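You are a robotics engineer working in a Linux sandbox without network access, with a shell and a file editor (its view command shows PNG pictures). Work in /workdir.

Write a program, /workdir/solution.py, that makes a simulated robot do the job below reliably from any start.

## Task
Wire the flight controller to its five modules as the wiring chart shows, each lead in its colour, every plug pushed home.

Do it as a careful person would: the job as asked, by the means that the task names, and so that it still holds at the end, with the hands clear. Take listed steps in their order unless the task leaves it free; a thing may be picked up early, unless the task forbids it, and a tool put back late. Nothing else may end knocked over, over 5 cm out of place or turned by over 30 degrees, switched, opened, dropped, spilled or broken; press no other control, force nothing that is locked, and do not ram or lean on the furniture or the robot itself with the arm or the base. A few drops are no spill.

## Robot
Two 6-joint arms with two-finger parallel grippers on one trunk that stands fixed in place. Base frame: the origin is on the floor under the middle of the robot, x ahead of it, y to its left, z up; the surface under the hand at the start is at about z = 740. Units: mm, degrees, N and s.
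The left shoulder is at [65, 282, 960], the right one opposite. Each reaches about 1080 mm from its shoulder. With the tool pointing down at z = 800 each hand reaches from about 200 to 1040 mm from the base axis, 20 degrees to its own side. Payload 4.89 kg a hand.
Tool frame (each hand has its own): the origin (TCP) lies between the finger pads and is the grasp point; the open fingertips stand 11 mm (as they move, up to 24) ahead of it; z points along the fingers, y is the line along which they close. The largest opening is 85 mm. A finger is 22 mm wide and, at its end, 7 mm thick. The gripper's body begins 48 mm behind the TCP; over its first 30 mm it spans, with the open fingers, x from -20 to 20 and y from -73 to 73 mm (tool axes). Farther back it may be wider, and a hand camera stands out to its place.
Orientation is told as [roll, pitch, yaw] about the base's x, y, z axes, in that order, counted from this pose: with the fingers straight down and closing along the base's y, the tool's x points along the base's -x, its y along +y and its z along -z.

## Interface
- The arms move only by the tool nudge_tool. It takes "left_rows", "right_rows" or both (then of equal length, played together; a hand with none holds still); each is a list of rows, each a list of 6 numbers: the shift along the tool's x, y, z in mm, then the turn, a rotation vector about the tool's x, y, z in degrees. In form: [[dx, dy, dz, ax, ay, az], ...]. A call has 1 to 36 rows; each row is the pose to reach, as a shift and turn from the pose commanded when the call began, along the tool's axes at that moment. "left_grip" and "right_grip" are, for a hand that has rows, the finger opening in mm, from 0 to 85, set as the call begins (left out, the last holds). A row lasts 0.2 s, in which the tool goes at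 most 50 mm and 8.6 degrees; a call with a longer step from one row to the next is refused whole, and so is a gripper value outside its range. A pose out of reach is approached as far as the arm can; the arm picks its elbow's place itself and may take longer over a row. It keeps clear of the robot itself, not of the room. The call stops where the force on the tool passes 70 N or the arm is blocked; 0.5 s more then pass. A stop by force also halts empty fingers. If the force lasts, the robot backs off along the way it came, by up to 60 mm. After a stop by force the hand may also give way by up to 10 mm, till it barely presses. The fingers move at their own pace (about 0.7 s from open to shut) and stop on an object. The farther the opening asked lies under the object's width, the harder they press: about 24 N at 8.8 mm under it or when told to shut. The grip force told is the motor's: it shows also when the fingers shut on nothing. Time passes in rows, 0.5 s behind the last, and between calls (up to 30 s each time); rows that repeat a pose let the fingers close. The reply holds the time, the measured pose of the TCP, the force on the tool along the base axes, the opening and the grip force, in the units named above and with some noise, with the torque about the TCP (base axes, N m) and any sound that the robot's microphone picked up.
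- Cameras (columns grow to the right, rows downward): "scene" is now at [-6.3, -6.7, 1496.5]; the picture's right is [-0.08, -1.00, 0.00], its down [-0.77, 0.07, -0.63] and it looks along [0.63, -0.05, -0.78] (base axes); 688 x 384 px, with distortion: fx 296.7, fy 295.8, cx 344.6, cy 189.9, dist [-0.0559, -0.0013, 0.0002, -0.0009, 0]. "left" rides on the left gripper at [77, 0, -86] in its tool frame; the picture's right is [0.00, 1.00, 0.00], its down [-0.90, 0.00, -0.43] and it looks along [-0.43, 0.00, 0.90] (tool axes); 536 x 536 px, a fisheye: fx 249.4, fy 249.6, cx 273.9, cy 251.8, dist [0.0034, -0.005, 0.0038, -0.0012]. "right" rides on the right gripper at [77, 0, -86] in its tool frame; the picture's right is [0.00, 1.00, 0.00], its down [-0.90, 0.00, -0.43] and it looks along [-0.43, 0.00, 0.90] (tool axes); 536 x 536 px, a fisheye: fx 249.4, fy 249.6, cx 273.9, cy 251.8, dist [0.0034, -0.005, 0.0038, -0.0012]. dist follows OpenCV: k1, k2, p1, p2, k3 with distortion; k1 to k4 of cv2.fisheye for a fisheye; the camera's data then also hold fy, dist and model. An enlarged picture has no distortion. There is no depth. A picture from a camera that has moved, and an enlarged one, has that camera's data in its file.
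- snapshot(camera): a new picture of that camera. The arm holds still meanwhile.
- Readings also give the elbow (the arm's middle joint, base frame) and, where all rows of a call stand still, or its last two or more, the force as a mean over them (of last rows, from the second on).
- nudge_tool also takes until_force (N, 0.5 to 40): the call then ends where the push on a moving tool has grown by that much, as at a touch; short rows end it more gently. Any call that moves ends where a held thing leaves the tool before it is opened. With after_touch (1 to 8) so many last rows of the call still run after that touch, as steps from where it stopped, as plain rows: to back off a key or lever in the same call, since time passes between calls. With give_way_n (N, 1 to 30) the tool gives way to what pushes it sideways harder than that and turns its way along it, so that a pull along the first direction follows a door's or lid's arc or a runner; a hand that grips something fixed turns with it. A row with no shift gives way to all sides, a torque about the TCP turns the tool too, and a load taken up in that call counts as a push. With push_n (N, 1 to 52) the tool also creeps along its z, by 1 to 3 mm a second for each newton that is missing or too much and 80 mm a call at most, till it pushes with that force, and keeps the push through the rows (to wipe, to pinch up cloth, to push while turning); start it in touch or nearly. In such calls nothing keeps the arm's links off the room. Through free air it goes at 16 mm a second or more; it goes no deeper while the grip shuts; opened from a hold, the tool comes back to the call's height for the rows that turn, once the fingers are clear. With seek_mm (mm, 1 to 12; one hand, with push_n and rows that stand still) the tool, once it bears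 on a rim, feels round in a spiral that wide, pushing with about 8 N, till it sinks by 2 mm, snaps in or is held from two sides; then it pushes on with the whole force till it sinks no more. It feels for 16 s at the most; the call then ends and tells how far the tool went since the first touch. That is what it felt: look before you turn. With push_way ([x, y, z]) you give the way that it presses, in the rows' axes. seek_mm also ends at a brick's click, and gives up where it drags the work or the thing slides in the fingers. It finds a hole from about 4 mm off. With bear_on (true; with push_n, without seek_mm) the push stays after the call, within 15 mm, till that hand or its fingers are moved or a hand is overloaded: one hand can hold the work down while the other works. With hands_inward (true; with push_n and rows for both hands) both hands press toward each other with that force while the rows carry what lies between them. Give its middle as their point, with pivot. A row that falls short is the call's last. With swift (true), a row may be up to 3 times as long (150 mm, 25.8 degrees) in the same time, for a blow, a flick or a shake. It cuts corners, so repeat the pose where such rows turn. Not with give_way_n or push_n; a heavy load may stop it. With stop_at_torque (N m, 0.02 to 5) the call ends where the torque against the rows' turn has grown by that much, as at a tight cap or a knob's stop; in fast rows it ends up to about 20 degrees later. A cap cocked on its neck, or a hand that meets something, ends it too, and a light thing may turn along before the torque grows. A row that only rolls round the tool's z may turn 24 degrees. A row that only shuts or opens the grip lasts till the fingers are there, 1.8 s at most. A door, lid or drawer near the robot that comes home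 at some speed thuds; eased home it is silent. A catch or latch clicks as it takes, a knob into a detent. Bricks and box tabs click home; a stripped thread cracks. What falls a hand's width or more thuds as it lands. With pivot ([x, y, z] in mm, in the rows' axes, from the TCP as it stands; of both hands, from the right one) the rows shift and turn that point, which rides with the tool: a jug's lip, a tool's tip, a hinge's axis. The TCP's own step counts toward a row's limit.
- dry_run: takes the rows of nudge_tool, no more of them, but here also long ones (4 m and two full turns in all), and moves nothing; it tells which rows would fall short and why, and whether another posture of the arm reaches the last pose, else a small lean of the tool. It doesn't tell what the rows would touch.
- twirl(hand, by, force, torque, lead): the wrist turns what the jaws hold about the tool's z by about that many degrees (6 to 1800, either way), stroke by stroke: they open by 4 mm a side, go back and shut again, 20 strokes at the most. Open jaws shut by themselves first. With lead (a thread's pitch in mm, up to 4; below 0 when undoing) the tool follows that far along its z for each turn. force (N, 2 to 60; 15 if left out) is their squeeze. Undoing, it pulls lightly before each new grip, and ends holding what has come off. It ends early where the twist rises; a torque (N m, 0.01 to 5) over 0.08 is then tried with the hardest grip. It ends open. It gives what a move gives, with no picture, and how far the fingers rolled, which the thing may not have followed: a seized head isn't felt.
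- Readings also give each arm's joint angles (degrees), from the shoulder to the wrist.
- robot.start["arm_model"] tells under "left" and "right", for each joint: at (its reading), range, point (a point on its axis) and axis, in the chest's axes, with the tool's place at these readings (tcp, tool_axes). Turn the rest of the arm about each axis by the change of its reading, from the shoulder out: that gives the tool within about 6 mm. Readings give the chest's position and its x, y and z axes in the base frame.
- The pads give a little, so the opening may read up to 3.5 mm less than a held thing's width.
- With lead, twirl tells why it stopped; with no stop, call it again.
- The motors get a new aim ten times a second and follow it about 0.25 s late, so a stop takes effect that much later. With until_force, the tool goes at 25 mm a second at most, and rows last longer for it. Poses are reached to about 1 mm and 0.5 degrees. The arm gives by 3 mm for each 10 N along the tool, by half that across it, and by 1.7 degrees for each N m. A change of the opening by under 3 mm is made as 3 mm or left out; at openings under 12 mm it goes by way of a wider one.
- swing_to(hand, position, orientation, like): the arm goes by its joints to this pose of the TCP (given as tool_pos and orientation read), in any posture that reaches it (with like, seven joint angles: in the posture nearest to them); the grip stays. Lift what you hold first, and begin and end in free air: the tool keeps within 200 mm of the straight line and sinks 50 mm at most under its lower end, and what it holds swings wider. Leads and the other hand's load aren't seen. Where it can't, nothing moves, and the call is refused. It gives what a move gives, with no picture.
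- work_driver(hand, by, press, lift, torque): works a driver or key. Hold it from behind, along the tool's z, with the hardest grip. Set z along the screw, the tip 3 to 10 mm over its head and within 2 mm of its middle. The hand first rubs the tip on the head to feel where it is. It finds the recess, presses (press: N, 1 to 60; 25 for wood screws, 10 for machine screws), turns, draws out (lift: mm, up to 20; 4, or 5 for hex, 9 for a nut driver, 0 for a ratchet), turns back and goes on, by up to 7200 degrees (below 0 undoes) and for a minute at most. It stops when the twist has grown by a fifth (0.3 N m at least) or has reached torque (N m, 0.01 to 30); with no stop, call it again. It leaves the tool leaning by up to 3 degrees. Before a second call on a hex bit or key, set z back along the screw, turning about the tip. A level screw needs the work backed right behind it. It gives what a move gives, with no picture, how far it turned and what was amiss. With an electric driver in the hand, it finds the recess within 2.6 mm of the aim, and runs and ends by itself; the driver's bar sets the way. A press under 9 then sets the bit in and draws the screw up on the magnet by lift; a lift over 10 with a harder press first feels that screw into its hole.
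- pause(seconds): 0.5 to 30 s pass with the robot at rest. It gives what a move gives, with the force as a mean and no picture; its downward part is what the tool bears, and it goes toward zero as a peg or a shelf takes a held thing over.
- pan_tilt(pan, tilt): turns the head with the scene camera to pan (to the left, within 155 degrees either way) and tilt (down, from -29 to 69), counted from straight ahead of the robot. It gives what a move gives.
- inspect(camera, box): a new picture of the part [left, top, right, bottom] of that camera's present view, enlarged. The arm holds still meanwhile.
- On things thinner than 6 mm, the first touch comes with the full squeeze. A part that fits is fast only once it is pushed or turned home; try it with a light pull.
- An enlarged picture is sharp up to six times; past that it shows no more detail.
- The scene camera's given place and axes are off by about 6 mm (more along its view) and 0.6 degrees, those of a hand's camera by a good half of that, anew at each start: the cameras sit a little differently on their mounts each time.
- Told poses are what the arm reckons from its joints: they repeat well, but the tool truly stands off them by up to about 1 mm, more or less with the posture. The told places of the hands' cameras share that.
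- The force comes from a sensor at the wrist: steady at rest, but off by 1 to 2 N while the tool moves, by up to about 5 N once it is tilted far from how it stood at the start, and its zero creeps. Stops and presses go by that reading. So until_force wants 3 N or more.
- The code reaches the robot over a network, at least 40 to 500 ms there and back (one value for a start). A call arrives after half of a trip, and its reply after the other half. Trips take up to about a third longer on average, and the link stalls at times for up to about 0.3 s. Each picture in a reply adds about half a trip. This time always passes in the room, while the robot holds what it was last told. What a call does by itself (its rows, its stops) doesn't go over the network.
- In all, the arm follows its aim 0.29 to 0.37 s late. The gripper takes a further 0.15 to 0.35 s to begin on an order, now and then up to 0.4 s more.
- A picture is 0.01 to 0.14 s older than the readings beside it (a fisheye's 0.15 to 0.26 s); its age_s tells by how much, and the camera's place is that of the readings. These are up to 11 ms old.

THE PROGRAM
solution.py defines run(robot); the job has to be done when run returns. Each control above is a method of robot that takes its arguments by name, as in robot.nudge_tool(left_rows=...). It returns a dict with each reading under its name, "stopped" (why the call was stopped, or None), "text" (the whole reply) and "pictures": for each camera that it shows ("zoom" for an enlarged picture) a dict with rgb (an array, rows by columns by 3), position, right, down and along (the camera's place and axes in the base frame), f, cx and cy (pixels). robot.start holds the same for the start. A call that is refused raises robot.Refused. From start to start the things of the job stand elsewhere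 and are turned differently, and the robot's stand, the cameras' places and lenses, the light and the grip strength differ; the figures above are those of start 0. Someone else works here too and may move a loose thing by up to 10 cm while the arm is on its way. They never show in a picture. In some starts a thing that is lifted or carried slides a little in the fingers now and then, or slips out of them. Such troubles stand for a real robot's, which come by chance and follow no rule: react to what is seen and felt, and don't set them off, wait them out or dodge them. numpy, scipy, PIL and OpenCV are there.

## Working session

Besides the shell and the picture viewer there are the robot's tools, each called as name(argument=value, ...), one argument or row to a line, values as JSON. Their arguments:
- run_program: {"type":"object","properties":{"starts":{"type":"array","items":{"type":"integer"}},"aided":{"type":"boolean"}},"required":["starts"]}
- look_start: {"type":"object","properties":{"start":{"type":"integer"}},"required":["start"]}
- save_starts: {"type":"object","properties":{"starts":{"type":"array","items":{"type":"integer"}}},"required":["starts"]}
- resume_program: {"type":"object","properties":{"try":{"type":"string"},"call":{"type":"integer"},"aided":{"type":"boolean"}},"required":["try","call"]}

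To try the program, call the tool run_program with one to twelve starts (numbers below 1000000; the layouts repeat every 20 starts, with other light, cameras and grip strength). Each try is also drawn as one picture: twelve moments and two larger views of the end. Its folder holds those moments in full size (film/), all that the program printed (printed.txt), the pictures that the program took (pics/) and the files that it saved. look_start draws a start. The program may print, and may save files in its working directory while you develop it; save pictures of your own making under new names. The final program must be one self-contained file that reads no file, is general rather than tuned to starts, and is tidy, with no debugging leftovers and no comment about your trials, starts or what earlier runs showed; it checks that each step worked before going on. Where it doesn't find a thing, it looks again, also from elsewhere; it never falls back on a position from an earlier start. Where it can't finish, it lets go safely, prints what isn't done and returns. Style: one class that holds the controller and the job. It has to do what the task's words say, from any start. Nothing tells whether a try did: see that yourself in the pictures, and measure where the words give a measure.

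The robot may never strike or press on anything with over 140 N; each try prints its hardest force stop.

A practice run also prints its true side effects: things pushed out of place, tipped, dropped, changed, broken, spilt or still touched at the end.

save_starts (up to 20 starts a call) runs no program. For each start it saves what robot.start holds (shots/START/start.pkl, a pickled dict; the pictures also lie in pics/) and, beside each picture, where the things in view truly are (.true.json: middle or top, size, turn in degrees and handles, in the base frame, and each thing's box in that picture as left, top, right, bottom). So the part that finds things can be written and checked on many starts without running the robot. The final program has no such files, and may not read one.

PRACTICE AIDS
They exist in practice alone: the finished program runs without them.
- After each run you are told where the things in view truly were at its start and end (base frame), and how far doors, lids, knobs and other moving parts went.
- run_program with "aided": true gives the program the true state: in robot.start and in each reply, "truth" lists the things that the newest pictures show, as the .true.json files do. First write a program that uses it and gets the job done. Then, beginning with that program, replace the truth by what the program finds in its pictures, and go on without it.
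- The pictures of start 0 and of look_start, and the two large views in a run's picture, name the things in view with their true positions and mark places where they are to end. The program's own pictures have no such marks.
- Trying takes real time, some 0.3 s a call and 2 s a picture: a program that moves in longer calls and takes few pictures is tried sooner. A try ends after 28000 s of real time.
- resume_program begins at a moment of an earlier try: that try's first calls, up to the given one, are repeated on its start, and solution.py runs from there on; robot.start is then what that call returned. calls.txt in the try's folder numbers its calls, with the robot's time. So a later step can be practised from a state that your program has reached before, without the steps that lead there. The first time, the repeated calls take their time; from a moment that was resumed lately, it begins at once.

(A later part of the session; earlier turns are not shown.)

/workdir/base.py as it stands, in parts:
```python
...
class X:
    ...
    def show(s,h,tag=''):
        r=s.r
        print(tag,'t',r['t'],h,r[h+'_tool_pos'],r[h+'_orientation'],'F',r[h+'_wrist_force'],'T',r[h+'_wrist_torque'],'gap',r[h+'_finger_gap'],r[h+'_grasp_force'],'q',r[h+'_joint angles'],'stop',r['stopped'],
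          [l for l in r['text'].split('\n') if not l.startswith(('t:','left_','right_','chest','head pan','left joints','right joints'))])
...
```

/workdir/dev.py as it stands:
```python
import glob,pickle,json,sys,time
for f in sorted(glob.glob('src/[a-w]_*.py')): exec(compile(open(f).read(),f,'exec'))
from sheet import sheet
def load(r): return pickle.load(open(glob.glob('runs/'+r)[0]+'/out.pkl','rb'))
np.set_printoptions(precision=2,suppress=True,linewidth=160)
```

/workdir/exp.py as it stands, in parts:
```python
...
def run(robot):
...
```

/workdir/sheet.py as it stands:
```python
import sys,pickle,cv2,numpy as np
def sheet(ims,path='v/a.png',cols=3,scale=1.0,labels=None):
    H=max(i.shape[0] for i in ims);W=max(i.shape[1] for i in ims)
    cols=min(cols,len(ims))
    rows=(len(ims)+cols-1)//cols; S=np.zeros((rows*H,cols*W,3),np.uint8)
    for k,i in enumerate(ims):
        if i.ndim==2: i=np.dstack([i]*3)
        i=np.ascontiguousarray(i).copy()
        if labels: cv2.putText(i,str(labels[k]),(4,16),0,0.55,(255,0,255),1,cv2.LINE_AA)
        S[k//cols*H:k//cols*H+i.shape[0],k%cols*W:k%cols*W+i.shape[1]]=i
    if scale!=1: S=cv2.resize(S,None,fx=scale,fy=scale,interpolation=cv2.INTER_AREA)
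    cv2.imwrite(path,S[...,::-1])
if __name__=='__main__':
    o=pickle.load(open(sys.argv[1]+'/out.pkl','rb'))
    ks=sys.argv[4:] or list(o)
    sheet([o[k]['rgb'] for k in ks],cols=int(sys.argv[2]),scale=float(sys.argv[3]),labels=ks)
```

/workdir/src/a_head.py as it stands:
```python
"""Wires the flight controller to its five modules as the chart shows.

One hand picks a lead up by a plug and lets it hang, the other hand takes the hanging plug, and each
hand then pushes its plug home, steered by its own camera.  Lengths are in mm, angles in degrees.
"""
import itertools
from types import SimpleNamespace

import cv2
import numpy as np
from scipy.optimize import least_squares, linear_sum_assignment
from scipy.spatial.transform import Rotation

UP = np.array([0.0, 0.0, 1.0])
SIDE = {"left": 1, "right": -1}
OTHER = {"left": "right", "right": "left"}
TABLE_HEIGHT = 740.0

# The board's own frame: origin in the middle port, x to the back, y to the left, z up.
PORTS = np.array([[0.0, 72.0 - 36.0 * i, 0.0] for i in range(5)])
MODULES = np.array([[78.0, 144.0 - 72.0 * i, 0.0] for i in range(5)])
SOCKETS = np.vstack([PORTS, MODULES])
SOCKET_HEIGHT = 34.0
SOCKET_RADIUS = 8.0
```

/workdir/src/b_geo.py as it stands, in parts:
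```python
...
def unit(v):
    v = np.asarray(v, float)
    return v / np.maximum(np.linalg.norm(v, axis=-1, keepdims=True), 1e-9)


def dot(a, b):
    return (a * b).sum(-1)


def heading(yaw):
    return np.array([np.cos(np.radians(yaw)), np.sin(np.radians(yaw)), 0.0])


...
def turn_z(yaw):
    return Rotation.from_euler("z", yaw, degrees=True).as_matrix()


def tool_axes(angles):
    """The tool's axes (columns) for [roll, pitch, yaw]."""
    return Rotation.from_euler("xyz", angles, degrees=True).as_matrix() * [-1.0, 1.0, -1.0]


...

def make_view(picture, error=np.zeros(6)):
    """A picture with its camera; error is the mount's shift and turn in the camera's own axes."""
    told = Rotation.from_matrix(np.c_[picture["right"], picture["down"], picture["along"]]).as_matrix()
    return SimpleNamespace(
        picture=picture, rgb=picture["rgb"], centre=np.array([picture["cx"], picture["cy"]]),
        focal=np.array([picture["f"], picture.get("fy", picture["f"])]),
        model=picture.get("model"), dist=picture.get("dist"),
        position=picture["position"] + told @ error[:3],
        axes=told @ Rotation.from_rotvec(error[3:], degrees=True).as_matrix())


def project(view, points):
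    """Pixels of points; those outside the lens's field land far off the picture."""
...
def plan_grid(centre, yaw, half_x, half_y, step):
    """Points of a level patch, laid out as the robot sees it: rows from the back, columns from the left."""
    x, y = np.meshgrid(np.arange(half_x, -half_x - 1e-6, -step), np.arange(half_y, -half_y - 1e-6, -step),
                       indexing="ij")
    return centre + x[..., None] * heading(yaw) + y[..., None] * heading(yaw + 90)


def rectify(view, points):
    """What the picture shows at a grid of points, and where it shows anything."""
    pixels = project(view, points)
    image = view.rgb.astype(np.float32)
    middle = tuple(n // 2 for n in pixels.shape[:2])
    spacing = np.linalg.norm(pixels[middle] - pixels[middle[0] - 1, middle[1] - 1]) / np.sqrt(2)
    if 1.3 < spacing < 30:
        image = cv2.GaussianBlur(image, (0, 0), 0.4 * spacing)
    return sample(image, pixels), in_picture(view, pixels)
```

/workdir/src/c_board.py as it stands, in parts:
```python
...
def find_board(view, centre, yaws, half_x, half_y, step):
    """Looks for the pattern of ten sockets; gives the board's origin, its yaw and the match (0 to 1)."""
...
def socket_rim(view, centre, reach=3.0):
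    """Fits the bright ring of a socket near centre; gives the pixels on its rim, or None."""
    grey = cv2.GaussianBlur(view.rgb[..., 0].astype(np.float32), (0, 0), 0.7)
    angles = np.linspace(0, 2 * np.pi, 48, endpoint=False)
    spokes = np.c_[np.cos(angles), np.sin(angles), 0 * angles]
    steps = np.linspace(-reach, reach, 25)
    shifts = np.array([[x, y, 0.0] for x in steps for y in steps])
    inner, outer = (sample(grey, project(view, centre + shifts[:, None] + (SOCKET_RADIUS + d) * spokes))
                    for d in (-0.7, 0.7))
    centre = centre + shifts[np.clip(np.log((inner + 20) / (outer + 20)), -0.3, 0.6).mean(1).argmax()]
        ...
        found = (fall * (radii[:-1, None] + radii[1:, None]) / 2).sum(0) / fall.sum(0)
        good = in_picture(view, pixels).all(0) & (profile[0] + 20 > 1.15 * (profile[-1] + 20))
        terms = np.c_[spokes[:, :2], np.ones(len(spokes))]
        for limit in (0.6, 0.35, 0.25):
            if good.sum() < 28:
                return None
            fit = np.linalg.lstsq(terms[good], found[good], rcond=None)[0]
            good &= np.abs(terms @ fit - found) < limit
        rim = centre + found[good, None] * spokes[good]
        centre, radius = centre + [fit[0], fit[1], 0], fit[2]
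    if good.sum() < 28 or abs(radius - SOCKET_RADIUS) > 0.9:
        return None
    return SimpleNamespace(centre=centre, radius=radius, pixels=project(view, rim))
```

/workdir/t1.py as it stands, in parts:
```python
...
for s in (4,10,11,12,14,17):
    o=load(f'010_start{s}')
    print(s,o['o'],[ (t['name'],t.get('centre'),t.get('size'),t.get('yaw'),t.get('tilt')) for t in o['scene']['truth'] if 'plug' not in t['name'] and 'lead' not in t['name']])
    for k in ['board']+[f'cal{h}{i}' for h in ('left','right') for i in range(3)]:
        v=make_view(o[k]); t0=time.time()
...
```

```bash
cd /workdir && sed -i 's/SOCKET_RADIUS = 8.0/SOCKET_RADIUS = 7.6/' src/a_head.py && cat > t2.py <<'E'
exec(open('dev.py').read())
for s in (4,10,11,12,14,17):
    o=load(f'010_start{s}'); obs=[]
    for k in ['board']+[f'cal{h}{i}' for h in ('left','right') for i in range(3)]:
        v=make_view(o[k])
        org,yaw,sc=find_board(v,o['o'][0],[o['o'][1]],10,10,1.0)
        rims=[socket_rim(v,c) for c in org+SOCKETS@turn_z(yaw).T]
        ok=[i for i,r in enumerate(rims) if r]
        obs.append((['scene','left','right'].index(o[k]['cam']),o[k],ok,project(v,[rims[i].centre for i in ok])))
    sig=np.array([[6,6,9,.6,.6,.6]]+[[3.5,3.5,5,.35,.35,.35]]*2)
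    def res(x,split=False):
        S=SOCKETS.copy(); S[:5,1]*=1+x[4]; S[5:,1]*=1+x[5]; S[5:,0]+=x[6]; S[5:,2]+=x[7]; S[5:,1]+=x[8]
        P=x[:3]+S@turn_z(x[3]).T; E=x[9:27].reshape(3,6); D=x[27:].reshape(-1,6); out=[]
        for (c,p,ok,u),d in zip(obs,D):
            v=make_view(p,E[c]+d); out.append(((project(v,P[ok])-u)*np.linalg.norm(P[ok]-v.position,axis=1)[:,None]/v.focal).ravel())
        if split: return out
        return np.r_[np.concatenate(out)/.12,(E/sig).ravel(),(D/[.4,.4,.4,.05,.05,.05]).ravel()]
    t0=time.time(); x0=np.r_[o['o'][0],o['o'][1],np.zeros(23+42)]
    r=least_squares(res,x0,loss='soft_l1'); x=r.x
    sd=np.sqrt(np.diag(np.linalg.inv(r.jac.T@r.jac)))
    print(s,x[:4],x[4:6]*100,x[6:9],round(time.time()-t0,1),'rms',np.array([q.std() for q in res(x,True)]))
    print(x[9:27].reshape(3,6)); print('view',np.abs(x[27:].reshape(-1,6)).max(0))
print(sd[:27])
E
python3 t2.py
```

```text
4 [596.36 -50.16 774.64  -0.01] [-0.28 -0.25] [-0.21 -0.06 -0.01] 2.8 rms [0.02 0.02 0.04 0.03 0.03 0.03 0.02]
[[ 0.78 -0.01 -2.61  0.5   0.25  0.02]
 [ 3.47  3.01  0.92 -0.12 -0.09 -0.34]
 [ 1.27 -2.04  0.67  0.17 -0.08  0.05]]
view [0.25 0.19 0.26 0.06 0.03 0.02]
10 [596.51   0.08 774.67  -0.01] [0.28 0.3 ] [ 0.23 -0.01  0.01] 2.2 rms [0.01 0.03 0.03 0.03 0.02 0.04 0.02]
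[[ 1.95  0.49  3.52 -0.07 -0.34 -0.31]
 [-1.2   1.01  3.37 -0.1   0.42  0.39]
 [-1.97  2.21 -0.3   0.21  0.05  0.08]]
view [0.16 0.15 0.1  0.03 0.01 0.02]
11 [ 596.43 -100.21  774.94   -0.  ] [-0.06 -0.04] [-0.05  0.   -0.02] 2.1 rms [0.02 0.02 0.03 0.02 0.03 0.02 0.02]
[[ 0.73 -2.82 -3.   -0.29  0.11 -0.3 ]
 [-1.17 -1.71 -1.79  0.13  0.26  0.22]
 [-0.84  0.5   1.08 -0.03 -0.23 -0.02]]
view [0.23 0.29 0.26 0.03 0.04 0.03]
12 [746.21 -50.69 774.58   0.03] [0.   0.02] [0.01 0.01 0.03] 2.3 rms [0.02 0.02 0.03 0.02 0.03 0.02 0.02]
[[-5.54 -1.26 10.59  0.32  0.02  0.04]
 [ 1.46 -0.3  -2.71 -0.01  0.08 -0.03]
 [ 2.03 -0.12 -3.82  0.14 -0.46  0.09]]
view [0.31 0.07 0.15 0.04 0.04 0.01]
14 [695.04  50.31 773.45  -0.04] [0.39 0.42] [ 0.32 -0.22  0.03] 2.1 rms [0.02 0.02 0.02 0.02 0.03 0.03 0.03]
[[-0.07 -4.96 -3.12 -0.22 -0.38  0.28]
 [-0.29  0.56  2.64  0.02  0.09  0.34]
 [ 2.26  0.15 -2.04  0.09  0.08 -0.23]]
view [0.71 0.23 0.23 0.02 0.05 0.01]
17 [745.63  50.71 773.94  -0.07] [-0.7  -0.66] [-0.55 -0.04  0.  ] 2.9 rms [0.02 0.03 0.01 0.03 0.02 0.17 0.02]
[[-10.2    2.24   0.59  -0.01   0.5    0.56]
 [  0.94  -0.35   0.78  -0.06  -0.09  -0.28]
 [  0.45   1.54  -0.7   -0.36   0.     0.31]]
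view [0.35 0.25 0.26 0.03 0.03 0.03]
[0.35 0.26 0.49 0.08 0.01 0.01 0.43 0.07 0.05 2.19 1.83 6.2  0.11 0.12 0.08 0.36 0.73 1.78 0.05 0.06 0.08 0.38 0.75 1.8  0.06 0.06 0.09]
```

```bash
cd /workdir && python3 sheet.py runs/008_start0 5 0.66 redq blueq whiteq yellowq greenq red1 blue1 white1 yellow1 green1 red2 blue2 white2 yellow2 green2
```

```text
(no output)
```

View /workdir/v/a.png

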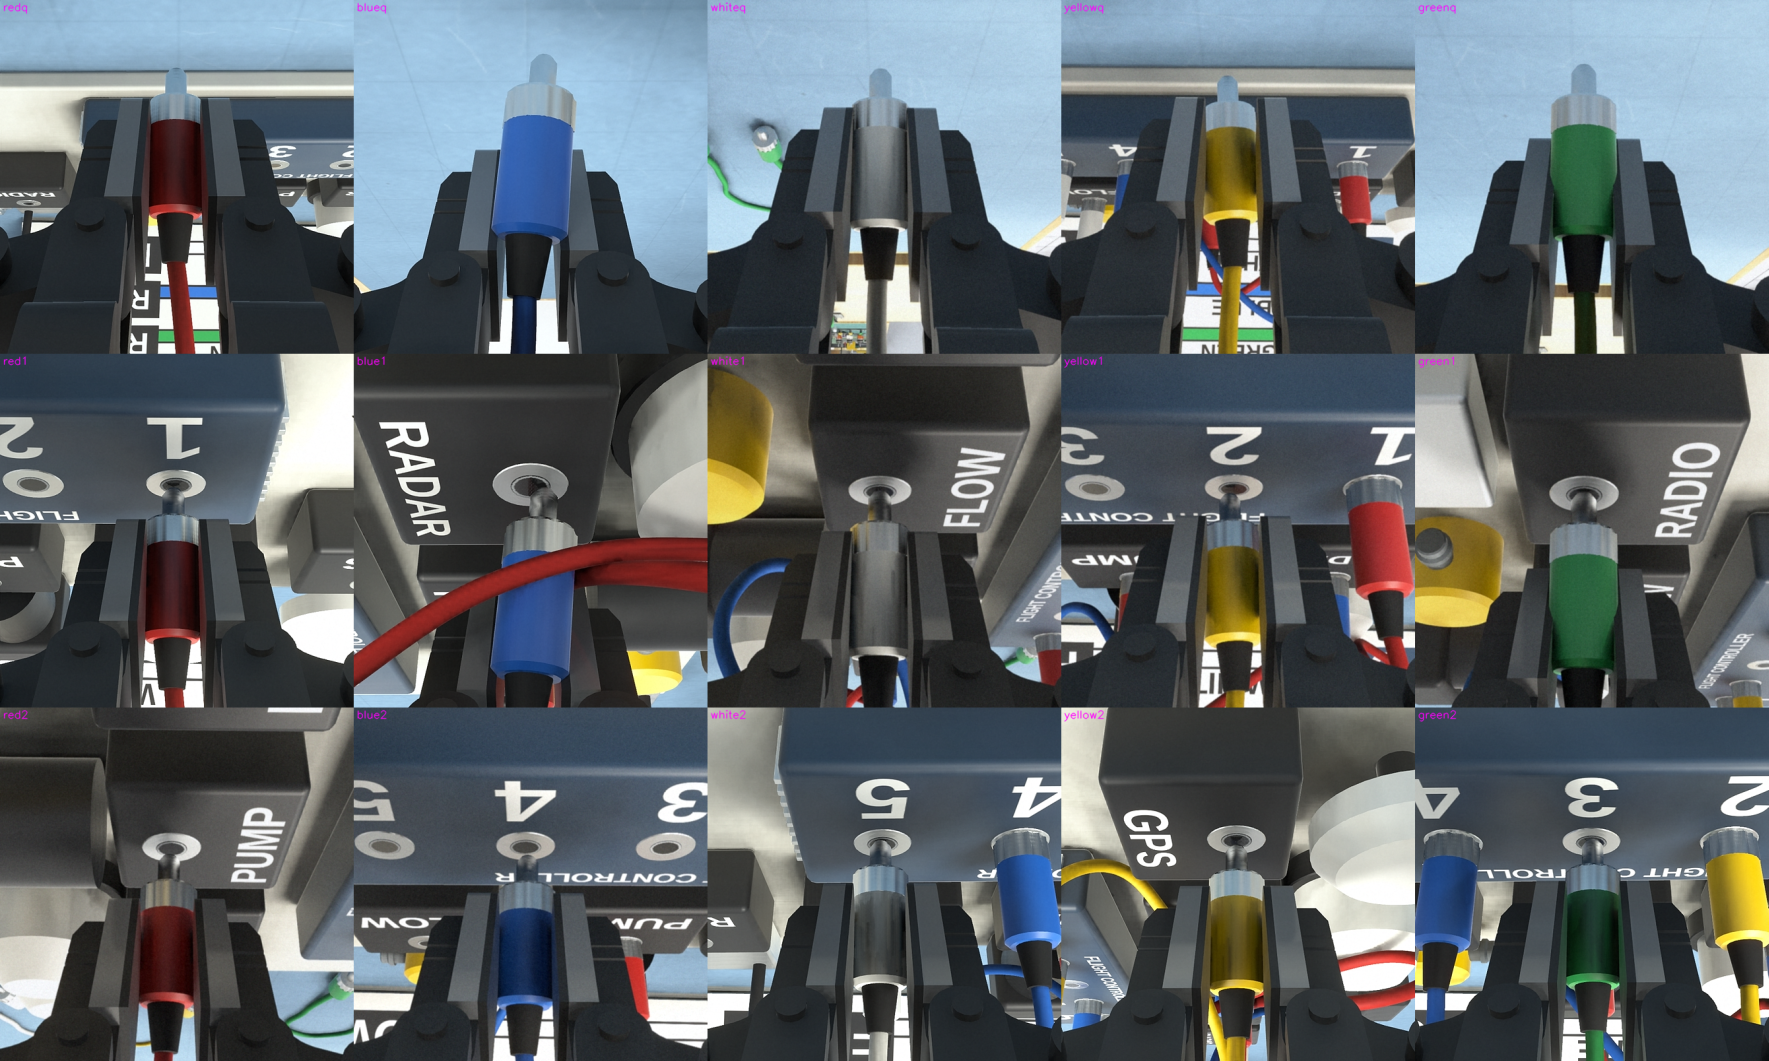

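```bash
cd /workdir && ls shots/0 shots/0/pics && python3 - <<'E'
import pickle,json,glob
st=pickle.load(open('shots/11/start.pkl','rb'))
print([k for k in st]); 
t=json.load(open(glob.glob('shots/11/pics/*scene*.true.json')[0])); 
t=t if isinstance(t,list) else t.get('things',t)
for i in t[:4]: print(i)
print(st['arm_model']['left'])
E
grep -n "^    \[" runs/008_start0/printed.txt | cut -c1-90 | awk 'NR%4==0'; grep -n "stop " runs/009_start0/printed.txt | grep -v "stop None" | cut -c1-330 | head -8
```

```text
shots/0:
pics
start.pkl

shots/0/pics:
000_left.json
000_left.png
000_left.true.json
000_right.json
000_right.png
000_right.true.json
000_scene.json
000_scene.png
000_scene.true.json
['stopped', 'text', 't', 'left_tool_pos', 'left_orientation', 'left_wrist_force', 'left_wrist_torque', 'left_finger_gap', 'left_grasp_force', 'left_joint angles', 'left_elbow', 'right_tool_pos', 'right_orientation', 'right_wrist_force', 'right_wrist_torque', 'right_finger_gap', 'right_grasp_force', 'right_joint angles', 'right_elbow', 'chest position', 'chest axes', 'head pan, tilt', 'pictures', 'arm_model']
{'name': 'red lead', 'centre': [464.0, -419.0, 743.0], 'corners': [[436.0, -486.0, 742.0], [470.0, -491.0, 742.0], [503.0, -338.0, 746.0], [460.0, -330.0, 746.0]], 'top_z': 746.0, 'box': [447, 208, 509, 231]}
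{'name': 'red plug', 'centre': [464.0, -307.0, 746.0], 'size': [14.0, 14.0, 46.0], 'yaw': -11.0, 'tilt': 90, 'foot_top_z': [737.0, 756.0], 'box': [430, 219, 449, 226]}
{'name': 'red plug', 'centre': [508.0, -316.0, 746.0], 'size': [14.0, 14.0, 46.0], 'yaw': -11.0, 'tilt': 90, 'foot_top_z': [737.0, 756.0], 'box': [430, 206, 447, 211]}
{'name': 'yellow lead', 'centre': [715.0, 259.0, 743.0], 'corners': [[675.0, 178.0, 746.0], [718.0, 169.0, 746.0], [745.0, 325.0, 742.0], [719.0, 335.0, 742.0]], 'top_z': 746.0, 'box': [206, 160, 260, 176]}
{'at': [11.13, 21.78, 0.0, 81.0, 102.84, 89.96, 11.21], 'range': [[-170.0, 170.0], [-95.0, 112.0], [0.0, 0.0], [2.0, 164.0], [-66.0, 273.0], [-170.0, 170.0], [-175.0, 175.0]], 'point': [[60.0, 420.0, 0.0], [33.4, 284.6, 0.0], [33.4, 284.6, 0.0], [213.4, 382.7, 394.7], [588.5, 308.9, 307.9], [564.0, 184.3, 307.9], [662.2, 164.9, 208.0]], 'axis': [[0.0, 0.0, -1.0], [0.193, 0.9812, 0.0], [0.0, 0.0, 0.0], [0.193, 0.9812, 0.0], [-0.193, -0.9812, 0.0], [0.9812, -0.193, 0.001], [-0.0009, 0.0008, 1.0]], 'slides': [False, False, False, False, False, False, False], 'tcp': [662.3, 164.8, 66.0], 'tool_axes': [[-1.0, -0.0015, -0.0009], [-0.0015, 1.0, -0.0008], [0.0009, -0.0008, -1.0]]}
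10:    [440.0, -101.0, 820.0] 1 [450.0, -16.0, 1173.0]
44:    [462.0, -116.0, 822.0] 3 [449.0, -19.0, 1173.0]
79:    [456.0, -18.0, 818.0] 3 [450.0, -84.0, 1172.0]
112:    [448.0, -37.0, 814.0] 6 [453.0, -84.0, 1171.0]
146:    [456.0, -9.0, 818.0] 2 [451.0, -84.0, 1172.0]
```

```bash
cd /workdir && cat > t3.py <<'E'
exec(open('base.py').read()); exec(open('kin.py').read())
import json,glob
exec(open('src/a_head.py').read()); exec(open('src/b_geo.py').read()); exec(open('src/c_board.py').read())
for s in range(20):
    st=pickle.load(open(f'shots/{s}/start.pkl','rb'))
    t=json.load(open(glob.glob(f'shots/{s}/pics/*scene*.true.json')[0]))
    t=t if isinstance(t,list) else t.get('things',t)
    o=find_board(make_view(st['pictures']['scene']),np.array([700,0,774.]),[0],250,300,2)
    out=[]
    for c in 'green yellow white red blue'.split():
        P=[i for i in t if i['name']==c+' plug']
        out.append(c[0]+' '+' '.join('%d,%d,%d'%(*i['centre'][:2],i['yaw']) for i in P))
    print(s,o[0][:2].round(),round(o[2],1),' | '.join(out))
E
python3 t3.py
```

```text
0 [616. -48.] 0.7 g 523,176,-1 567,176,-1 | y 660,231,-10 704,224,-10 | w 780,210,12 823,220,12 | r 475,-291,-27 514,-311,-27 | b 757,-270,14 800,-260,14
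1 [652.  56.] 0.8 g 526,220,22 567,237,22 | y 705,291,-10 748,283,-10 | w 889,270,-3 932,268,-3 | r 648,-236,-15 681,-256,-20 | b 748,-211,-32 785,-235,-34
2 [534. -38.] 0.8 g 419,166,9 462,173,9 | y 613,201,18 655,214,18 | w 709,186,-14 752,175,-14 | r 404,-209,36 439,-183,36 | b 711,-273,-8 755,-279,-8
3 [714. 108.] 0.8 g 634,332,-15 677,321,-15 | y 766,325,-10 809,317,-10 | w 933,285,9 977,292,9 | r 614,-149,12 658,-143,9 | b 738,-113,-23 779,-130,-26
4 [588. -44.] 0.8 g 464,149,-30 502,127,-30 | y 764,104,-1 808,104,-1 | w 794,204,-7 838,201,-5 | r 502,-211,-19 544,-225,-19 | b 686,-288,-33 722,-312,-33
5 [712.  68.] 0.8 g 570,241,14 612,252,14 | y 765,308,12 808,317,12 | w 915,275,-15 957,263,-15 | r 597,-193,-19 639,-207,-19 | b 732,-188,21 773,-172,21
6 [594.   6.] 0.9 g 491,123,33 528,147,33 | y 660,233,4 704,237,4 | w 787,221,0 831,221,0 | r 499,-224,1 543,-223,1 | b 733,-282,22 773,-266,22
7 [708. -96.] 0.8 g 639,191,-29 677,170,-29 | y 766,159,-9 810,151,-9 | w 865,140,2 909,141,2 | r 549,-252,-18 591,-265,-18 | b 696,-324,10 739,-316,10
8 [644. 100.] 0.7 g 529,347,17 571,360,17 | y 711,346,-24 754,334,-18 | w 818,302,36 854,325,38 | r 542,-99,7 586,-94,7 | b 710,-139,-18 752,-152,-18
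9 [638. 100.] 0.8 g 540,288,-9 584,281,-9 | y 727,392,-22 767,376,-22 | w 855,351,-2 899,350,-2 | r 533,-105,0 577,-104,0 | b 770,-146,-34 807,-171,-34
10 [602.  -2.] 0.8 g 518,234,4 562,237,4 | y 667,279,-7 712,279,-11 | w 776,270,3 819,272,11 | r 511,-237,-17 554,-249,-17 | b 677,-259,4 721,-256,4
11 [602. -98.] 0.8 g 455,95,6 498,99,6 | y 671,156,-12 714,147,-12 | w 773,30,13 816,40,13 | r 464,-307,-11 508,-316,-11 | b 735,-316,-8 779,-322,-8
12 [738. -54.] 0.8 g 704,234,-21 746,219,-21 | y 817,256,-180 845,261,-165 | w 926,219,8 966,227,12 | r 701,-316,-27 740,-336,-27 | b 817,-341,-6 861,-346,-6
13 [708.  50.] 0.8 g 639,297,-7 683,291,-7 | y 775,350,-18 817,335,-22 | w 886,227,23 927,244,23 | r 581,-131,23 621,-113,23 | b 804,-229,-11 847,-237,-11
14 [696.  44.] 0.7 g 641,315,-28 681,297,-26 | y 765,355,-10 794,343,-9 | w 861,276,30 898,299,30 | r 590,-183,15 632,-171,15 | b 788,-178,0 832,-178,0
15 [700.  48.] 0.8 g 570,192,-27 609,172,-27 | y 778,267,11 821,275,11 | w 861,303,-4 905,301,-4 | r 565,-152,28 604,-131,28 | b 706,-208,11 749,-200,11
16 [596.  50.] 0.8 g 510,289,13 552,299,13 | y 687,343,-3 731,341,-3 | w 806,220,27 845,240,27 | r 483,-193,-15 526,-204,-15 | b 684,-182,4 728,-179,4
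17 [752.  52.] 0.8 g 626,233,19 668,247,19 | y 939,197,4 982,200,4 | w 904,268,4 948,272,5 | r 673,-193,-12 716,-202,-12 | b 812,-236,-32 849,-259,-32
18 [592. -98.] 0.8 g 471,150,-3 515,148,-3 | y 677,152,30 715,174,30 | w 839,69,16 881,81,16 | r 601,-388,9 644,-382,9 | b 543,-328,2 587,-326,2
19 [638.  38.] 0.8 g 531,220,-11 574,211,-11 | y 731,288,30 769,310,30 | w 814,174,8 857,180,8 | r 540,-80,10 583,-73,10 | b 808,-231,21 849,-216,21
```

```bash
cd /workdir && cat > src/d_arm.py <<'E'

# ---------------------------------------------------------------- the arms

def arm_geometry(model, chest, side):
    """The lengths of a six-joint arm whose second to fourth axes are parallel."""
    point, axis = np.array(model["point"]), unit(model["axis"])

    def across(v, *normals):
        return float(np.linalg.norm(v - sum(n * (v @ n) for n in normals)))

    return SimpleNamespace(
        side=side, base=point[0] + chest, limits=np.array(model["range"])[[0, 1, 3, 4, 5, 6]],
        upper=across(point[3] - point[1], axis[1]), fore=across(point[4] - point[3], axis[1]),
        wrist=across(point[6] - point[4], axis[1], axis[6]), offset=(point[5] - point[0]) @ axis[1],
        hand=abs((np.array(model["tcp"]) - point[5]) @ axis[6]))


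def posture(arm, position, axes):
    """Elbow-up joints for tool poses, how many degrees they keep off their limits, and points along the arm."""
    z = axes[..., 2]
    wrist = position - arm.hand * z
    w = wrist - arm.base
    swing = np.arctan2(w[..., 1], w[..., 0]) - np.arcsin(np.clip(arm.offset / np.hypot(w[..., 0], w[..., 1]), -1, 1))
    out = np.stack([np.cos(swing), np.sin(swing), 0 * swing], -1)
    normal = np.cross(UP, out)
    link = unit(np.cross(z, normal))
    ahead, high = dot(w - arm.wrist * link, out), (w - arm.wrist * link)[..., 2]
    elbow = np.arccos(np.clip((ahead ** 2 + high ** 2 - arm.upper ** 2 - arm.fore ** 2)
                              / (2 * arm.upper * arm.fore), -1, 1))
    shoulder = np.arctan2(ahead, high) - np.arctan2(arm.fore * np.sin(elbow), arm.upper + arm.fore * np.cos(elbow))
    joints = np.degrees(np.stack([
        -arm.side * swing, shoulder, elbow, shoulder + elbow - np.arctan2(-link[..., 2], dot(link, out)),
        np.arccos(-arm.side * dot(z, normal)),
        arm.side * np.arctan2(dot(np.cross(link, axes[..., 0]), z), -dot(link, axes[..., 0]))], -1))
    spare = np.minimum(joints - arm.limits[:, 0], arm.limits[:, 1] - joints).min(-1)
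    spare = np.minimum(spare, np.minimum(joints[..., 2] - 12, 75 - np.abs(joints[..., 4] - 90)))
    bend = arm.base + arm.upper * (np.sin(shoulder)[..., None] * out + np.cos(shoulder)[..., None] * UP)
    end = arm.base + ahead[..., None] * out + high[..., None] * UP
    points = [bend + (end - bend) * share for share in np.linspace(0, 1, 6)] + [wrist - arm.wrist * link, wrist]
    return SimpleNamespace(joints=joints, spare=spare, points=np.stack(points, -2))
E
cat > t3.py <<'E'
exec(open('dev.py').read())
st=pickle.load(open('shots/11/start.pkl','rb'))
A={h:arm_geometry(st['arm_model'][h],np.array(st['chest position']),SIDE[h]) for h in SIDE}
for h in SIDE: print(A[h],posture(A[h],np.array(st[h+'_tool_pos']),tool_axes(st[h+'_orientation'])).joints,st[h+'_joint angles'],st[h+'_elbow'],posture(A[h],np.array(st[h+'_tool_pos']),tool_axes(st[h+'_orientation'])).points[0])
for yaw,pitch in ((90,55),(110,55),(125,55),(110,70),(125,70)):
    R=tool_axes([0,pitch,yaw]); off=75*heading(yaw)
    xs=np.arange(300,1100,10.)
    res=[]
    for y in (-100,0,100,200,300):
        sp=posture(A['left'],np.c_[xs,0*xs+y,0*xs+1180]-off,np.repeat(R[None],len(xs),0)).spare
        res.append((y,int(xs[sp>3].min()),int(xs[sp>3].max())) if (sp>3).any() else None)
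    print(yaw,pitch,res)
print('table')
for yaw in range(-180,181,30):
    R=tool_axes([0,55,yaw]); res=[]
    for y in (-200,0,200,350):
        sp=posture(A['left'],np.c_[xs,0*xs+y,0*xs+800],np.repeat(R[None],len(xs),0)).spare
        res.append((y,int(xs[sp>3].min()),int(xs[sp>3].max())) if (sp>3).any() else None)
    print(yaw,res)
E
python3 t3.py
```

```text
namespace(side=1, base=array([ 59.9, 420. , 960.1]), limits=array([[-170.,  170.],
       [ -95.,  112.],
       [   2.,  164.],
       [ -66.,  273.],
       [-170.,  170.],
       [-175.,  175.]]), upper=425.03160260348096, fore=392.02128726202255, wrist=100.00266877182482, offset=np.float64(-133.99667652415434), hand=np.float64(242.00389454724004)) [ 11.14  21.77  81.04 102.92  90.02  11.24] [11.1, 21.8, 0.0, 81.0, 102.8, 90.0, 11.2] [212.9, 383.0, 1355.0] [ 214.6   389.54 1354.81]
namespace(side=-1, base=array([  59.9, -420. ,  960.1]), limits=array([[-170.,  170.],
       [ -95.,  112.],
       [   2.,  164.],
       [ -66.,  273.],
       [-170.,  170.],
       [-175.,  175.]]), upper=424.9711162602489, fore=391.9938503145283, wrist=99.95547201625024, offset=np.float64(134.02634734314606), hand=np.float64(242.0007787899961)) [  4.49   7.35 105.73 113.08  90.     4.49] [4.5, 7.3, 0.0, 105.8, 113.1, 90.0, 4.5] [112.9, -409.0, 1382.1] [ 114.13 -415.75 1381.58]
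90 55 [(-100, 300, 800), (0, 300, 850), (100, 300, 870), (200, 300, 880), (300, 300, 880)]
110 55 [(-100, 300, 830), (0, 300, 880), (100, 300, 920), (200, 300, 940), (300, 300, 940)]
125 55 [(-100, 410, 850), (0, 300, 900), (100, 300, 940), (200, 300, 960), (300, 300, 970)]
110 70 [(-100, 300, 860), (0, 300, 910), (100, 300, 940), (200, 300, 970), (300, 300, 970)]
125 70 [(-100, 520, 880), (0, 360, 930), (100, 300, 960), (200, 300, 980), (300, 300, 1000)]
table
-180 [(-200, 300, 880), (0, 300, 1020), (200, 300, 590), (350, 490, 530)]
-150 [(-200, 300, 790), (0, 300, 960), (200, 300, 1050), (350, 380, 1090)]
-120 [(-200, 300, 600), (0, 300, 860), (200, 300, 980), (350, 300, 1030)]
-90 [(-200, 300, 380), (0, 300, 700), (200, 300, 860), (350, 300, 930)]
-60 [(-200, 300, 330), (0, 300, 610), (200, 300, 750), (350, 300, 820)]
-30 [(-200, 300, 390), (0, 300, 590), (200, 300, 700), (350, 300, 750)]
0 [(-200, 300, 490), (0, 300, 630), (200, 300, 700), (350, 300, 730)]
30 [(-200, 300, 610), (0, 300, 710), (200, 300, 760), (350, 300, 760)]
60 [(-200, 300, 760), (0, 300, 830), (200, 300, 850), (350, 300, 840)]
90 [(-200, 300, 860), (0, 300, 950), (200, 320, 970), (350, 300, 960)]
120 [(-200, 410, 910), (0, 300, 1010), (200, 420, 1060), (350, 400, 1060)]
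150 [(-200, 300, 580), (0, 300, 1040), (200, 430, 1090), (350, 480, 1090)]
180 [(-200, 300, 880), (0, 300, 1020), (200, 300, 590), (350, 490, 530)]
```

```bash
cd /workdir && cat >> src/d_arm.py <<'E'


def bezier(points, shares):
    points = np.array(points, float)[:, None]
    while len(points) > 1:
        points = points[:-1] + (points[1:] - points[:-1]) * shares[:, None]
    return points[0]


def box_clearance(points, boxes):
    """Distances of points from the nearest of some boxes, each given by its lowest and highest corner."""
    outside = np.maximum(boxes[:, 0] - points[..., None, :], points[..., None, :] - boxes[:, 1])
    return np.linalg.norm(np.maximum(outside, 0), axis=-1).min(-1)
E
cat > src/a_head.py <<'E'
"""Wires the flight controller to its five modules as the chart shows.

One hand picks a lead up by a plug and lets it hang, the other hand takes the hanging plug, and each
hand then pushes its plug home, steered by its own camera.  Lengths are in mm, angles in degrees.
A pose is the six numbers x, y, z, roll, pitch, yaw.
"""
import itertools
from types import SimpleNamespace

import cv2
import numpy as np
from scipy.optimize import least_squares, linear_sum_assignment
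from scipy.spatial.transform import Rotation

UP = np.array([0.0, 0.0, 1.0])
SIDE = {"left": 1, "right": -1}
OTHER = {"left": "right", "right": "left"}
TABLE_HEIGHT = 740.0

# The board's own frame: origin on the middle port, x to the back, y to the left, z up.
PORTS = np.array([[0.0, 72.0 - 36.0 * i, 0.0] for i in range(5)])
MODULES = np.array([[78.0, 144.0 - 72.0 * i, 0.0] for i in range(5)])
SOCKETS = np.vstack([PORTS, MODULES])
SOCKET_HEIGHT = 35.0
SOCKET_RADIUS = 7.6
BOARD_BOXES = np.array([
    [[-2000, -2000, -99], [2000, 2000, -SOCKET_HEIGHT]],  # table
    [[-42, -190, -99], [158, 190, -28]],                  # plate
    [[-31, -92, -99], [27, 92, 0]],                       # controller
    [[50, -169, -99], [93, 169, 0]],                      # modules
    [[97, -170, -99], [152, 170, 20]],                    # their domes and housings
    [[120, -172, -99], [132, -116, 71]],                  # antennas
], float)

# A plug is told by its tip and by its axis, which runs from the tip to the cord.
PIN_LENGTH = 9.0
PLUG_WIDTH = 13.0
HANG_DROP = 377.0   # from a plug that is held level down to the tip of the plug that hangs from it
HANG_REACH = 93.0   # and how far behind the held tip it hangs

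# The fingers hold a plug aslant, so that the camera sees it both on the table and over a socket.
LEVEL_PITCH = 55.0
UPRIGHT_PITCH = LEVEL_PITCH - 90.0
FINGER_CORNER = np.array([-11.0, 0.0, 24.0])
PAD_POINT = np.array([-1.0, 0.0, 15.0])
HAND_SPHERES = np.array([  # x, y, z and radius in the tool's frame
    [0, 19, 0, 13], [0, -19, 0, 13], [0, 28, -30, 16], [0, -28, -30, 16], [0, 30, -62, 24], [0, -30, -62, 24],
    [0, 0, -80, 38], [0, 0, -120, 45], [0, 0, -180, 48], [80, 0, -92, 25], [52, 0, -112, 24], [-50, 0, -100, 22],
], float)
ARM_RADIUS = 60.0

COLOURS = ("red", "yellow", "green", "blue", "white")
E
cat > src/m_ctl.py <<'E'

# ---------------------------------------------------------------- the controller and the job

class Wiring:
    """Drives the robot through the job.  A step that goes wrong raises RuntimeError, and run() takes it up."""

    def __init__(self, robot):
        self.robot = robot
        self.reading = robot.start
        chest = np.array(robot.start["chest position"])
        self.arms = {hand: arm_geometry(robot.start["arm_model"][hand], chest, SIDE[hand]) for hand in SIDE}
        self.wide = dict(robot.start["pictures"])
        self.start_pose = {hand: self.pose(hand) for hand in SIDE}
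        self.error = {camera: np.zeros(6) for camera in self.wide}
        self.origin, self.yaw = None, 0.0
        self.wanted = {}   # colour: its two sockets
        self.seated = {}   # socket: the colour of the plug in it
        self.held = {}     # hand: its plug, in the tool's frame
        self.lead = None   # the colour in work
        self.doubt = False
        self.refused = []

    # ------------------------------------------------------------ moving

    def pose(self, hand):
        """The tool's pose, with the yaw counted the way the wrist is wound."""
        pose = np.r_[self.reading[hand + "_tool_pos"], self.reading[hand + "_orientation"]]
        return wound(pose, self.reading[hand + "_joint angles"], SIDE[hand])

    def force(self, hand):
        return np.array(self.reading[hand + "_wrist_force"])

    def gap(self, hand):
        return self.reading[hand + "_finger_gap"]

    def heard(self, sound):
        return any(line.startswith("heard") and sound in line for line in self.reading["text"].splitlines())

    def nudge(self, rows, grip=None, **options):
        """Plays the rows of each hand; raises if a plug has left the fingers meanwhile."""
        for hand in rows:
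            options[hand + "_rows"] = np.round(rows[hand], 3).tolist()
            if grip is not None:
                options[hand + "_grip"] = grip
        self.reading = self.robot.nudge_tool(**options)
        self.doubt |= self.heard("pop")
        lost = [hand for hand in self.held if self.gap(hand) < 0.6 * PLUG_WIDTH]
        for hand in lost:
            del self.held[hand]
        if lost:
            raise RuntimeError("a plug slipped out of the fingers")

    def glide(self, goals, speed=200.0, grip=None, guard=None):
        """Takes hands to poses on eased paths; poses before a hand's last one bend its path towards them.

        With a guard, the move ends where the push has grown by so many newtons; it tells whether it got there.
        """
        paths = {}
        for hand, poses in goals.items():
            poses = [self.wound(hand, pose) for pose in np.atleast_2d(poses)]
            paths[hand] = np.array([self.pose(hand)] + poses)
        fine = np.linspace(0, 1, 50)
        count = 2.0
        for path in paths.values():
            steps = np.diff(bezier(path, fine * fine * (3 - 2 * fine)), axis=0) * len(fine)
            count = max(count, np.linalg.norm(steps[:, :3], axis=1).max() / (0.2 * speed),
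                        np.linalg.norm(steps[:, 3:], axis=1).max() / 7.5)
        shares = np.linspace(0, 1, int(count) + 2)[1:]
        for part in np.array_split(np.r_[shares * shares * (3 - 2 * shares), 1], len(shares) // 36 + 1):
            rows = {hand: rows_to(self.pose(hand), bezier(path, part)) for hand, path in paths.items()}
            self.nudge(rows, grip, **({"until_force": guard} if guard else {}))
            if self.reading["stopped"]:
                if guard:
                    return False
                raise RuntimeError("a move was stopped: " + self.reading["stopped"])
        if not guard and any(np.linalg.norm((self.pose(hand) - path[-1])[:3]) > 12 for hand, path in paths.items()):
            raise RuntimeError("a move fell short")
        return True

    def creep(self, hand, shift, speed, guard=None):
        """Shifts a hand at an even pace from where it was last told to be; tells whether it got there."""
        count = int(np.clip(np.linalg.norm(shift) / (0.2 * speed), 1, 35))
        rows = np.outer(np.r_[np.arange(1, count + 1), count] / count, np.r_[shift @ axes_of(self.pose(hand)), 0, 0, 0])
        self.nudge({hand: rows}, **({"until_force": guard} if guard else {}))
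        return not self.reading["stopped"]

    def set_fingers(self, hand, opening):
        self.held.pop(hand, None)
        self.nudge({hand: np.zeros((5, 6))}, opening)

    def wound(self, hand, pose):
        return wound(pose, posture(self.arms[hand], pose[:3], axes_of(pose)).joints, SIDE[hand])

    def parking(self, hand):
        return np.array([450.0, 450.0 * SIDE[hand], 1060.0, 0.0, 0.0, 0.0])

    def park(self, *hands):
        """Takes hands up and then out to their own sides."""
        goals = {}
        for hand in hands:
            pose = self.pose(hand)
            goals[hand] = [raised(pose, max(0.0, 1060 - pose[2])), self.parking(hand)]
        self.glide(goals, speed=240)

    def room(self, hand, pose):
        """How far hand and arm keep from the table, the board and its plugs; below 0 for a pose out of reach."""
        arm = posture(self.arms[hand], pose[:3], axes_of(pose))
        if arm.spare < 3:
            return -100.0
        plugs = SOCKETS[list(self.seated)].reshape(-1, 1, 3) + [[-7, -7, 0], [7, 7, 55]]
        points = np.vstack([pose[:3] + HAND_SPHERES[:, :3] @ axes_of(pose).T, arm.points])
        radii = np.r_[HAND_SPHERES[:, 3], np.full(len(arm.points), ARM_RADIUS)]
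        return float((box_clearance(self.on_board(points), np.vstack([BOARD_BOXES, plugs])) - radii).min())

    # ------------------------------------------------------------ places

    @property
    def table(self):
        return self.origin[2] - SOCKET_HEIGHT

    def from_board(self, points):
        return self.origin + np.asarray(points, float) @ turn_z(self.yaw).T

    def on_board(self, points):
        return (points - self.origin) @ turn_z(self.yaw)

    def held_plug(self, hand):
        """Where the plug in this hand is now."""
        pose, plug = self.pose(hand), self.held[hand]
        return SimpleNamespace(tip=pose[:3] + axes_of(pose) @ plug.tip, axis=axes_of(pose) @ plug.axis)

    def hold(self, hand, plug):
        pose = self.pose(hand)
        self.held[hand] = SimpleNamespace(tip=(plug.tip - pose[:3]) @ axes_of(pose), axis=plug.axis @ axes_of(pose))

    def bringing(self, hand, tip, yaw, lean):
        """The pose that brings the held plug's tip to a place, with the plug leaning so far from upright."""
        plug = self.held[hand]
        pitch = lean - np.degrees(np.arctan2(-plug.axis[0], -plug.axis[2]))
        return pose_with(plug.tip, tip, [0.0, pitch, yaw])

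    def hanging(self, hand, foot):
        """The pose in which the lead hangs from this hand with its free tip at foot."""
        yaw = 110.0 * SIDE[hand]
        return self.bringing(hand, foot + HANG_DROP * UP - HANG_REACH * heading(yaw), yaw, 90.0)

    # ------------------------------------------------------------ looking

    def look(self, camera, points):
        """An enlarged picture that takes in these points, as far as the camera sees them."""
        view = make_view(self.wide[camera], self.error[camera])
        if camera in SIDE:
            then, now = self.start_pose[camera], self.pose(camera)
            turn = axes_of(now) @ axes_of(then).T
            view.position, view.axes = now[:3] + turn @ (view.position - then[:3]), turn @ view.axes
        size = np.array(view.rgb.shape[1::-1])
        pixels = np.clip(project(view, np.reshape(points, (-1, 3))), 0, size)
        half = np.maximum(np.ptp(pixels, axis=0), size / 6) / 2
        middle = np.clip((pixels.min(0) + pixels.max(0)) / 2, half, size - half)
        reply = self.robot.inspect(camera=camera, box=[int(v) for v in np.r_[middle - half, middle + half]])
        return make_view(reply["pictures"]["zoom"], self.error[camera])

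    def looking_at(self, target, pitch, yaw, distance):
        """The pose from which a hand's camera has the target in clear view."""
        return pose_with(np.array([77.0, 0.0, -86.0]) + distance * unit([-0.15, 0, 1]), target, [0.0, pitch, yaw])
E
cat >> src/b_geo.py <<'E'
E
python3 - <<'E'
s=open('/workdir/src/b_geo.py').read()
old=s[s.index('def tool_axes'):s.index('def make_view')]
new='''def axes_of(pose):
    """The tool's axes (columns) in a pose."""
    return Rotation.from_euler("xyz", np.asarray(pose)[..., -3:], degrees=True).as_matrix() * [-1.0, 1.0, -1.0]


def pose_with(tool_point, place, angles):
    """The pose with these angles in which a point of the tool is at a place."""
    return np.r_[place - axes_of(angles) @ tool_point, angles]


def shifted(pose, shift):
    return pose + np.r_[shift, 0, 0, 0]


def raised(pose, height):
    return shifted(pose, height * UP)


def drawn_back(pose, length):
    return shifted(pose, -length * axes_of(pose)[:, 2])


def wound(pose, joints, side):
    """The pose with whole turns added to its yaw, so that it agrees with the first and the last joint."""
    turns = np.round((side * (joints[-1] - joints[0]) - pose[5]) / 360)
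    return np.r_[pose[:5], pose[5] + 360 * turns]


def rows_to(start, poses):
    turns = Rotation.from_matrix(axes_of(start).T @ axes_of(poses)).as_rotvec(degrees=True)
    return np.c_[(poses[:, :3] - start[:3]) @ axes_of(start), turns]


def corners(centre, half):
    return centre + np.array(list(itertools.product((-1, 1), repeat=3))) * half


'''
open('/workdir/src/b_geo.py','w').write(s.replace(old,new))
E
cat > src/n_setup.py <<'E'

    def find_the_board(self):
        """Finds the board with the head's camera, turning the head if need be."""
        level = TABLE_HEIGHT + SOCKET_HEIGHT
        for head in (None, (0, 50), (25, 50), (-25, 50), (0, 35)):
            if head:
                self.reading = self.robot.pan_tilt(pan=head[0], tilt=head[1])
                self.wide["scene"] = self.robot.snapshot(camera="scene")["pictures"]["scene"]
            middle = np.array([700.0, 0.0, level])
            origin, yaw, _ = find_board(self.look("scene", corners(middle, [300, 420, 0])), middle,
                                        np.arange(-45.0, 46.0), 300, 350, 1.5)
            self.origin, self.yaw = origin, yaw
            sighting = self.sight_board("scene")
            if sighting:
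                return sighting
        raise RuntimeError("the board is not to be seen")

    def sight_board(self, camera):
        """Takes a picture of the board and measures the sockets in it; None if too few of them show."""
        view = self.look(camera, self.from_board(corners(np.array([30.0, 0.0, 0.0]), [65, 175, 0])))
        origin, yaw, match = find_board(view, self.origin, self.yaw + np.arange(-2.0, 2.1), 15, 15, 1.0)
        if match < 0.55:
            return None
        rims = {i: socket_rim(view, origin + turn_z(yaw) @ socket) for i, socket in enumerate(SOCKETS)}
        sockets = [i for i in rims if rims[i] is not None]
        if len(sockets) < 6:
            return None
        return SimpleNamespace(camera=camera, view=view, sockets=sockets,
                               pixels=project(view, [rims[i] for i in sockets]))

    def calibrate(self, sightings):
        """Shows the board to both hands from three sides, and fits its place and the cameras' mounts to that."""
        for hand, side in SIDE.items():
            for pitch, yaw in ((40, 95), (-25, 0), (-35, -80)):
                pose = self.looking_at(self.from_board([40, 30 * side, 0]), pitch, self.yaw + yaw * side, 270)
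                if self.room(hand, pose) > 30:
                    self.glide({hand: pose}, speed=240, grip=60)
                    sightings.append(self.sight_board(hand))
            self.park(hand)
        sightings = [sighting for sighting in sightings if sighting]
        if any(sum(sighting.camera == hand for sighting in sightings) < 2 for hand in SIDE):
            raise RuntimeError("a hand's camera does not see the board")
        self.origin, self.yaw, self.error = adjust(sightings, self.origin, self.yaw)
E
python3 - <<'E'
s=open('/workdir/src/c_board.py').read()
s=s.replace('''gives the pixels on its rim, or None."""''','''gives its middle, or None."""''')
s=s.replace('''        rim = centre + found[good, None] * spokes[good]\n''','')
s=s.replace('''    return SimpleNamespace(centre=centre, radius=radius, pixels=project(view, rim))
''','''    return centre


def adjust(sightings, origin, yaw):
    """Fits the board's origin and yaw and each camera's mount error to the sockets seen in several pictures."""
    cameras = ["scene", "left", "right"]
    spread = np.array([[6, 6, 9, 0.6, 0.6, 0.6]] + 2 * [[3.5, 3.5, 5, 0.35, 0.35, 0.35]]
                      + len(sightings) * [[0.4, 0.4, 0.4, 0.05, 0.05, 0.05]])

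    def misfit(x):
        errors, sockets, rest = x[4:].reshape(-1, 6), x[:3] + SOCKETS @ turn_z(x[3]).T, []
        for sighting, own in zip(sightings, errors[3:]):
            view = make_view(sighting.view.picture, errors[cameras.index(sighting.camera)] + own)
            points = sockets[sighting.sockets]
            scale = np.linalg.norm(points - view.position, axis=1, keepdims=True) / view.focal
            rest.append(((project(view, points) - sighting.pixels) * scale / 0.08).ravel())
        return np.concatenate(rest + [(errors / spread).ravel()])

    x = least_squares(misfit, np.r_[origin, yaw, np.zeros(spread.size)], max_nfev=12).x
    return x[:3], x[3], dict(zip(cameras, x[4:].reshape(-1, 6)))
''')
open('/workdir/src/c_board.py','w').write(s)
E
cat > t2.py <<'E'
for f in __import__('glob').glob('src/[a-d]_*.py'): pass
exec(open('dev.py').read())
for s in (4,10,11,12,14,17):
    o=load(f'010_start{s}'); obs=[]
    for k in ['board']+[f'cal{h}{i}' for h in ('left','right') for i in range(3)]:
        v=make_view(o[k])
        org,yaw,sc=find_board(v,o['o'][0],[o['o'][1]],10,10,1.0)
        rims=[socket_rim(v,c) for c in org+SOCKETS@turn_z(yaw).T]
        ok=[i for i,r in enumerate(rims) if r is not None]
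        obs.append(SimpleNamespace(camera=o[k]['cam'],view=v,sockets=ok,pixels=project(v,[rims[i] for i in ok])))
    t0=time.time(); r=adjust(obs,*o['o']); print(r,round(time.time()-t0,1))
E
cat > dev.py <<'E'
import glob,pickle,json,sys,time
exec(compile(''.join(open(f).read() for f in sorted(glob.glob('src/[a-w]_*.py'))),'all.py','exec'))
from sheet import sheet
def load(r): return pickle.load(open(glob.glob('runs/'+r)[0]+'/out.pkl','rb'))
np.set_printoptions(precision=2,suppress=True,linewidth=160)
E
python3 t2.py
```

```text
(array([596.33, -50.22, 774.79]), np.float64(0.006977917129364665), {'scene': array([ 1.16,  0.66, -5.19,  0.54,  0.23,  0.01]), 'left': array([ 3.51,  3.31,  0.11, -0.13, -0.09, -0.35]), 'right': array([ 1.24, -1.71, -0.18,  0.17, -0.07,  0.02])}) 0.2
(array([596.64,   0.08, 774.57]), np.float64(-0.011233416340557611), {'scene': array([ 1.65,  0.52,  6.42, -0.06, -0.34, -0.3 ]), 'left': array([-1.2 ,  0.69,  4.24, -0.1 ,  0.41,  0.39]), 'right': array([-1.91,  1.88,  0.59,  0.2 ,  0.04,  0.08])}) 0.2
(array([ 596.39, -100.28,  774.95]), np.float64(0.01869625303205246), {'scene': array([ 1.3 , -2.79, -3.46, -0.29,  0.08, -0.32]), 'left': array([-1.24, -1.64, -1.89,  0.13,  0.28,  0.2 ]), 'right': array([-0.84,  0.59,  0.94, -0.02, -0.23, -0.05])}) 0.3
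(array([746.19, -50.69, 774.59]), np.float64(0.007475377086627272), {'scene': array([-6.3 , -1.27, 10.75,  0.32,  0.06,  0.05]), 'left': array([ 1.47, -0.34, -2.65, -0.02,  0.07, -0.  ]), 'right': array([ 2.08, -0.09, -3.81,  0.15, -0.48,  0.11])}) 0.2
(array([695.5 ,  50.28, 773.25]), np.float64(-0.0537457515704776), {'scene': array([-0.51, -2.6 ,  1.42, -0.08, -0.34,  0.28]), 'left': array([-0.23,  0.15,  3.86, -0.01,  0.07,  0.4 ]), 'right': array([ 2.18, -0.23, -0.83,  0.08,  0.09, -0.25])}) 0.3
(array([745.34,  50.69, 774.1 ]), np.float64(-0.11181268242487982), {'scene': array([-11.22,   3.14,  -6.69,   0.04,   0.53,   0.59]), 'left': array([ 1.01,  0.37, -1.21, -0.06, -0.11, -0.23]), 'right': array([ 0.31,  2.57, -2.62, -0.3 ,  0.  ,  0.36])}) 0.2
```

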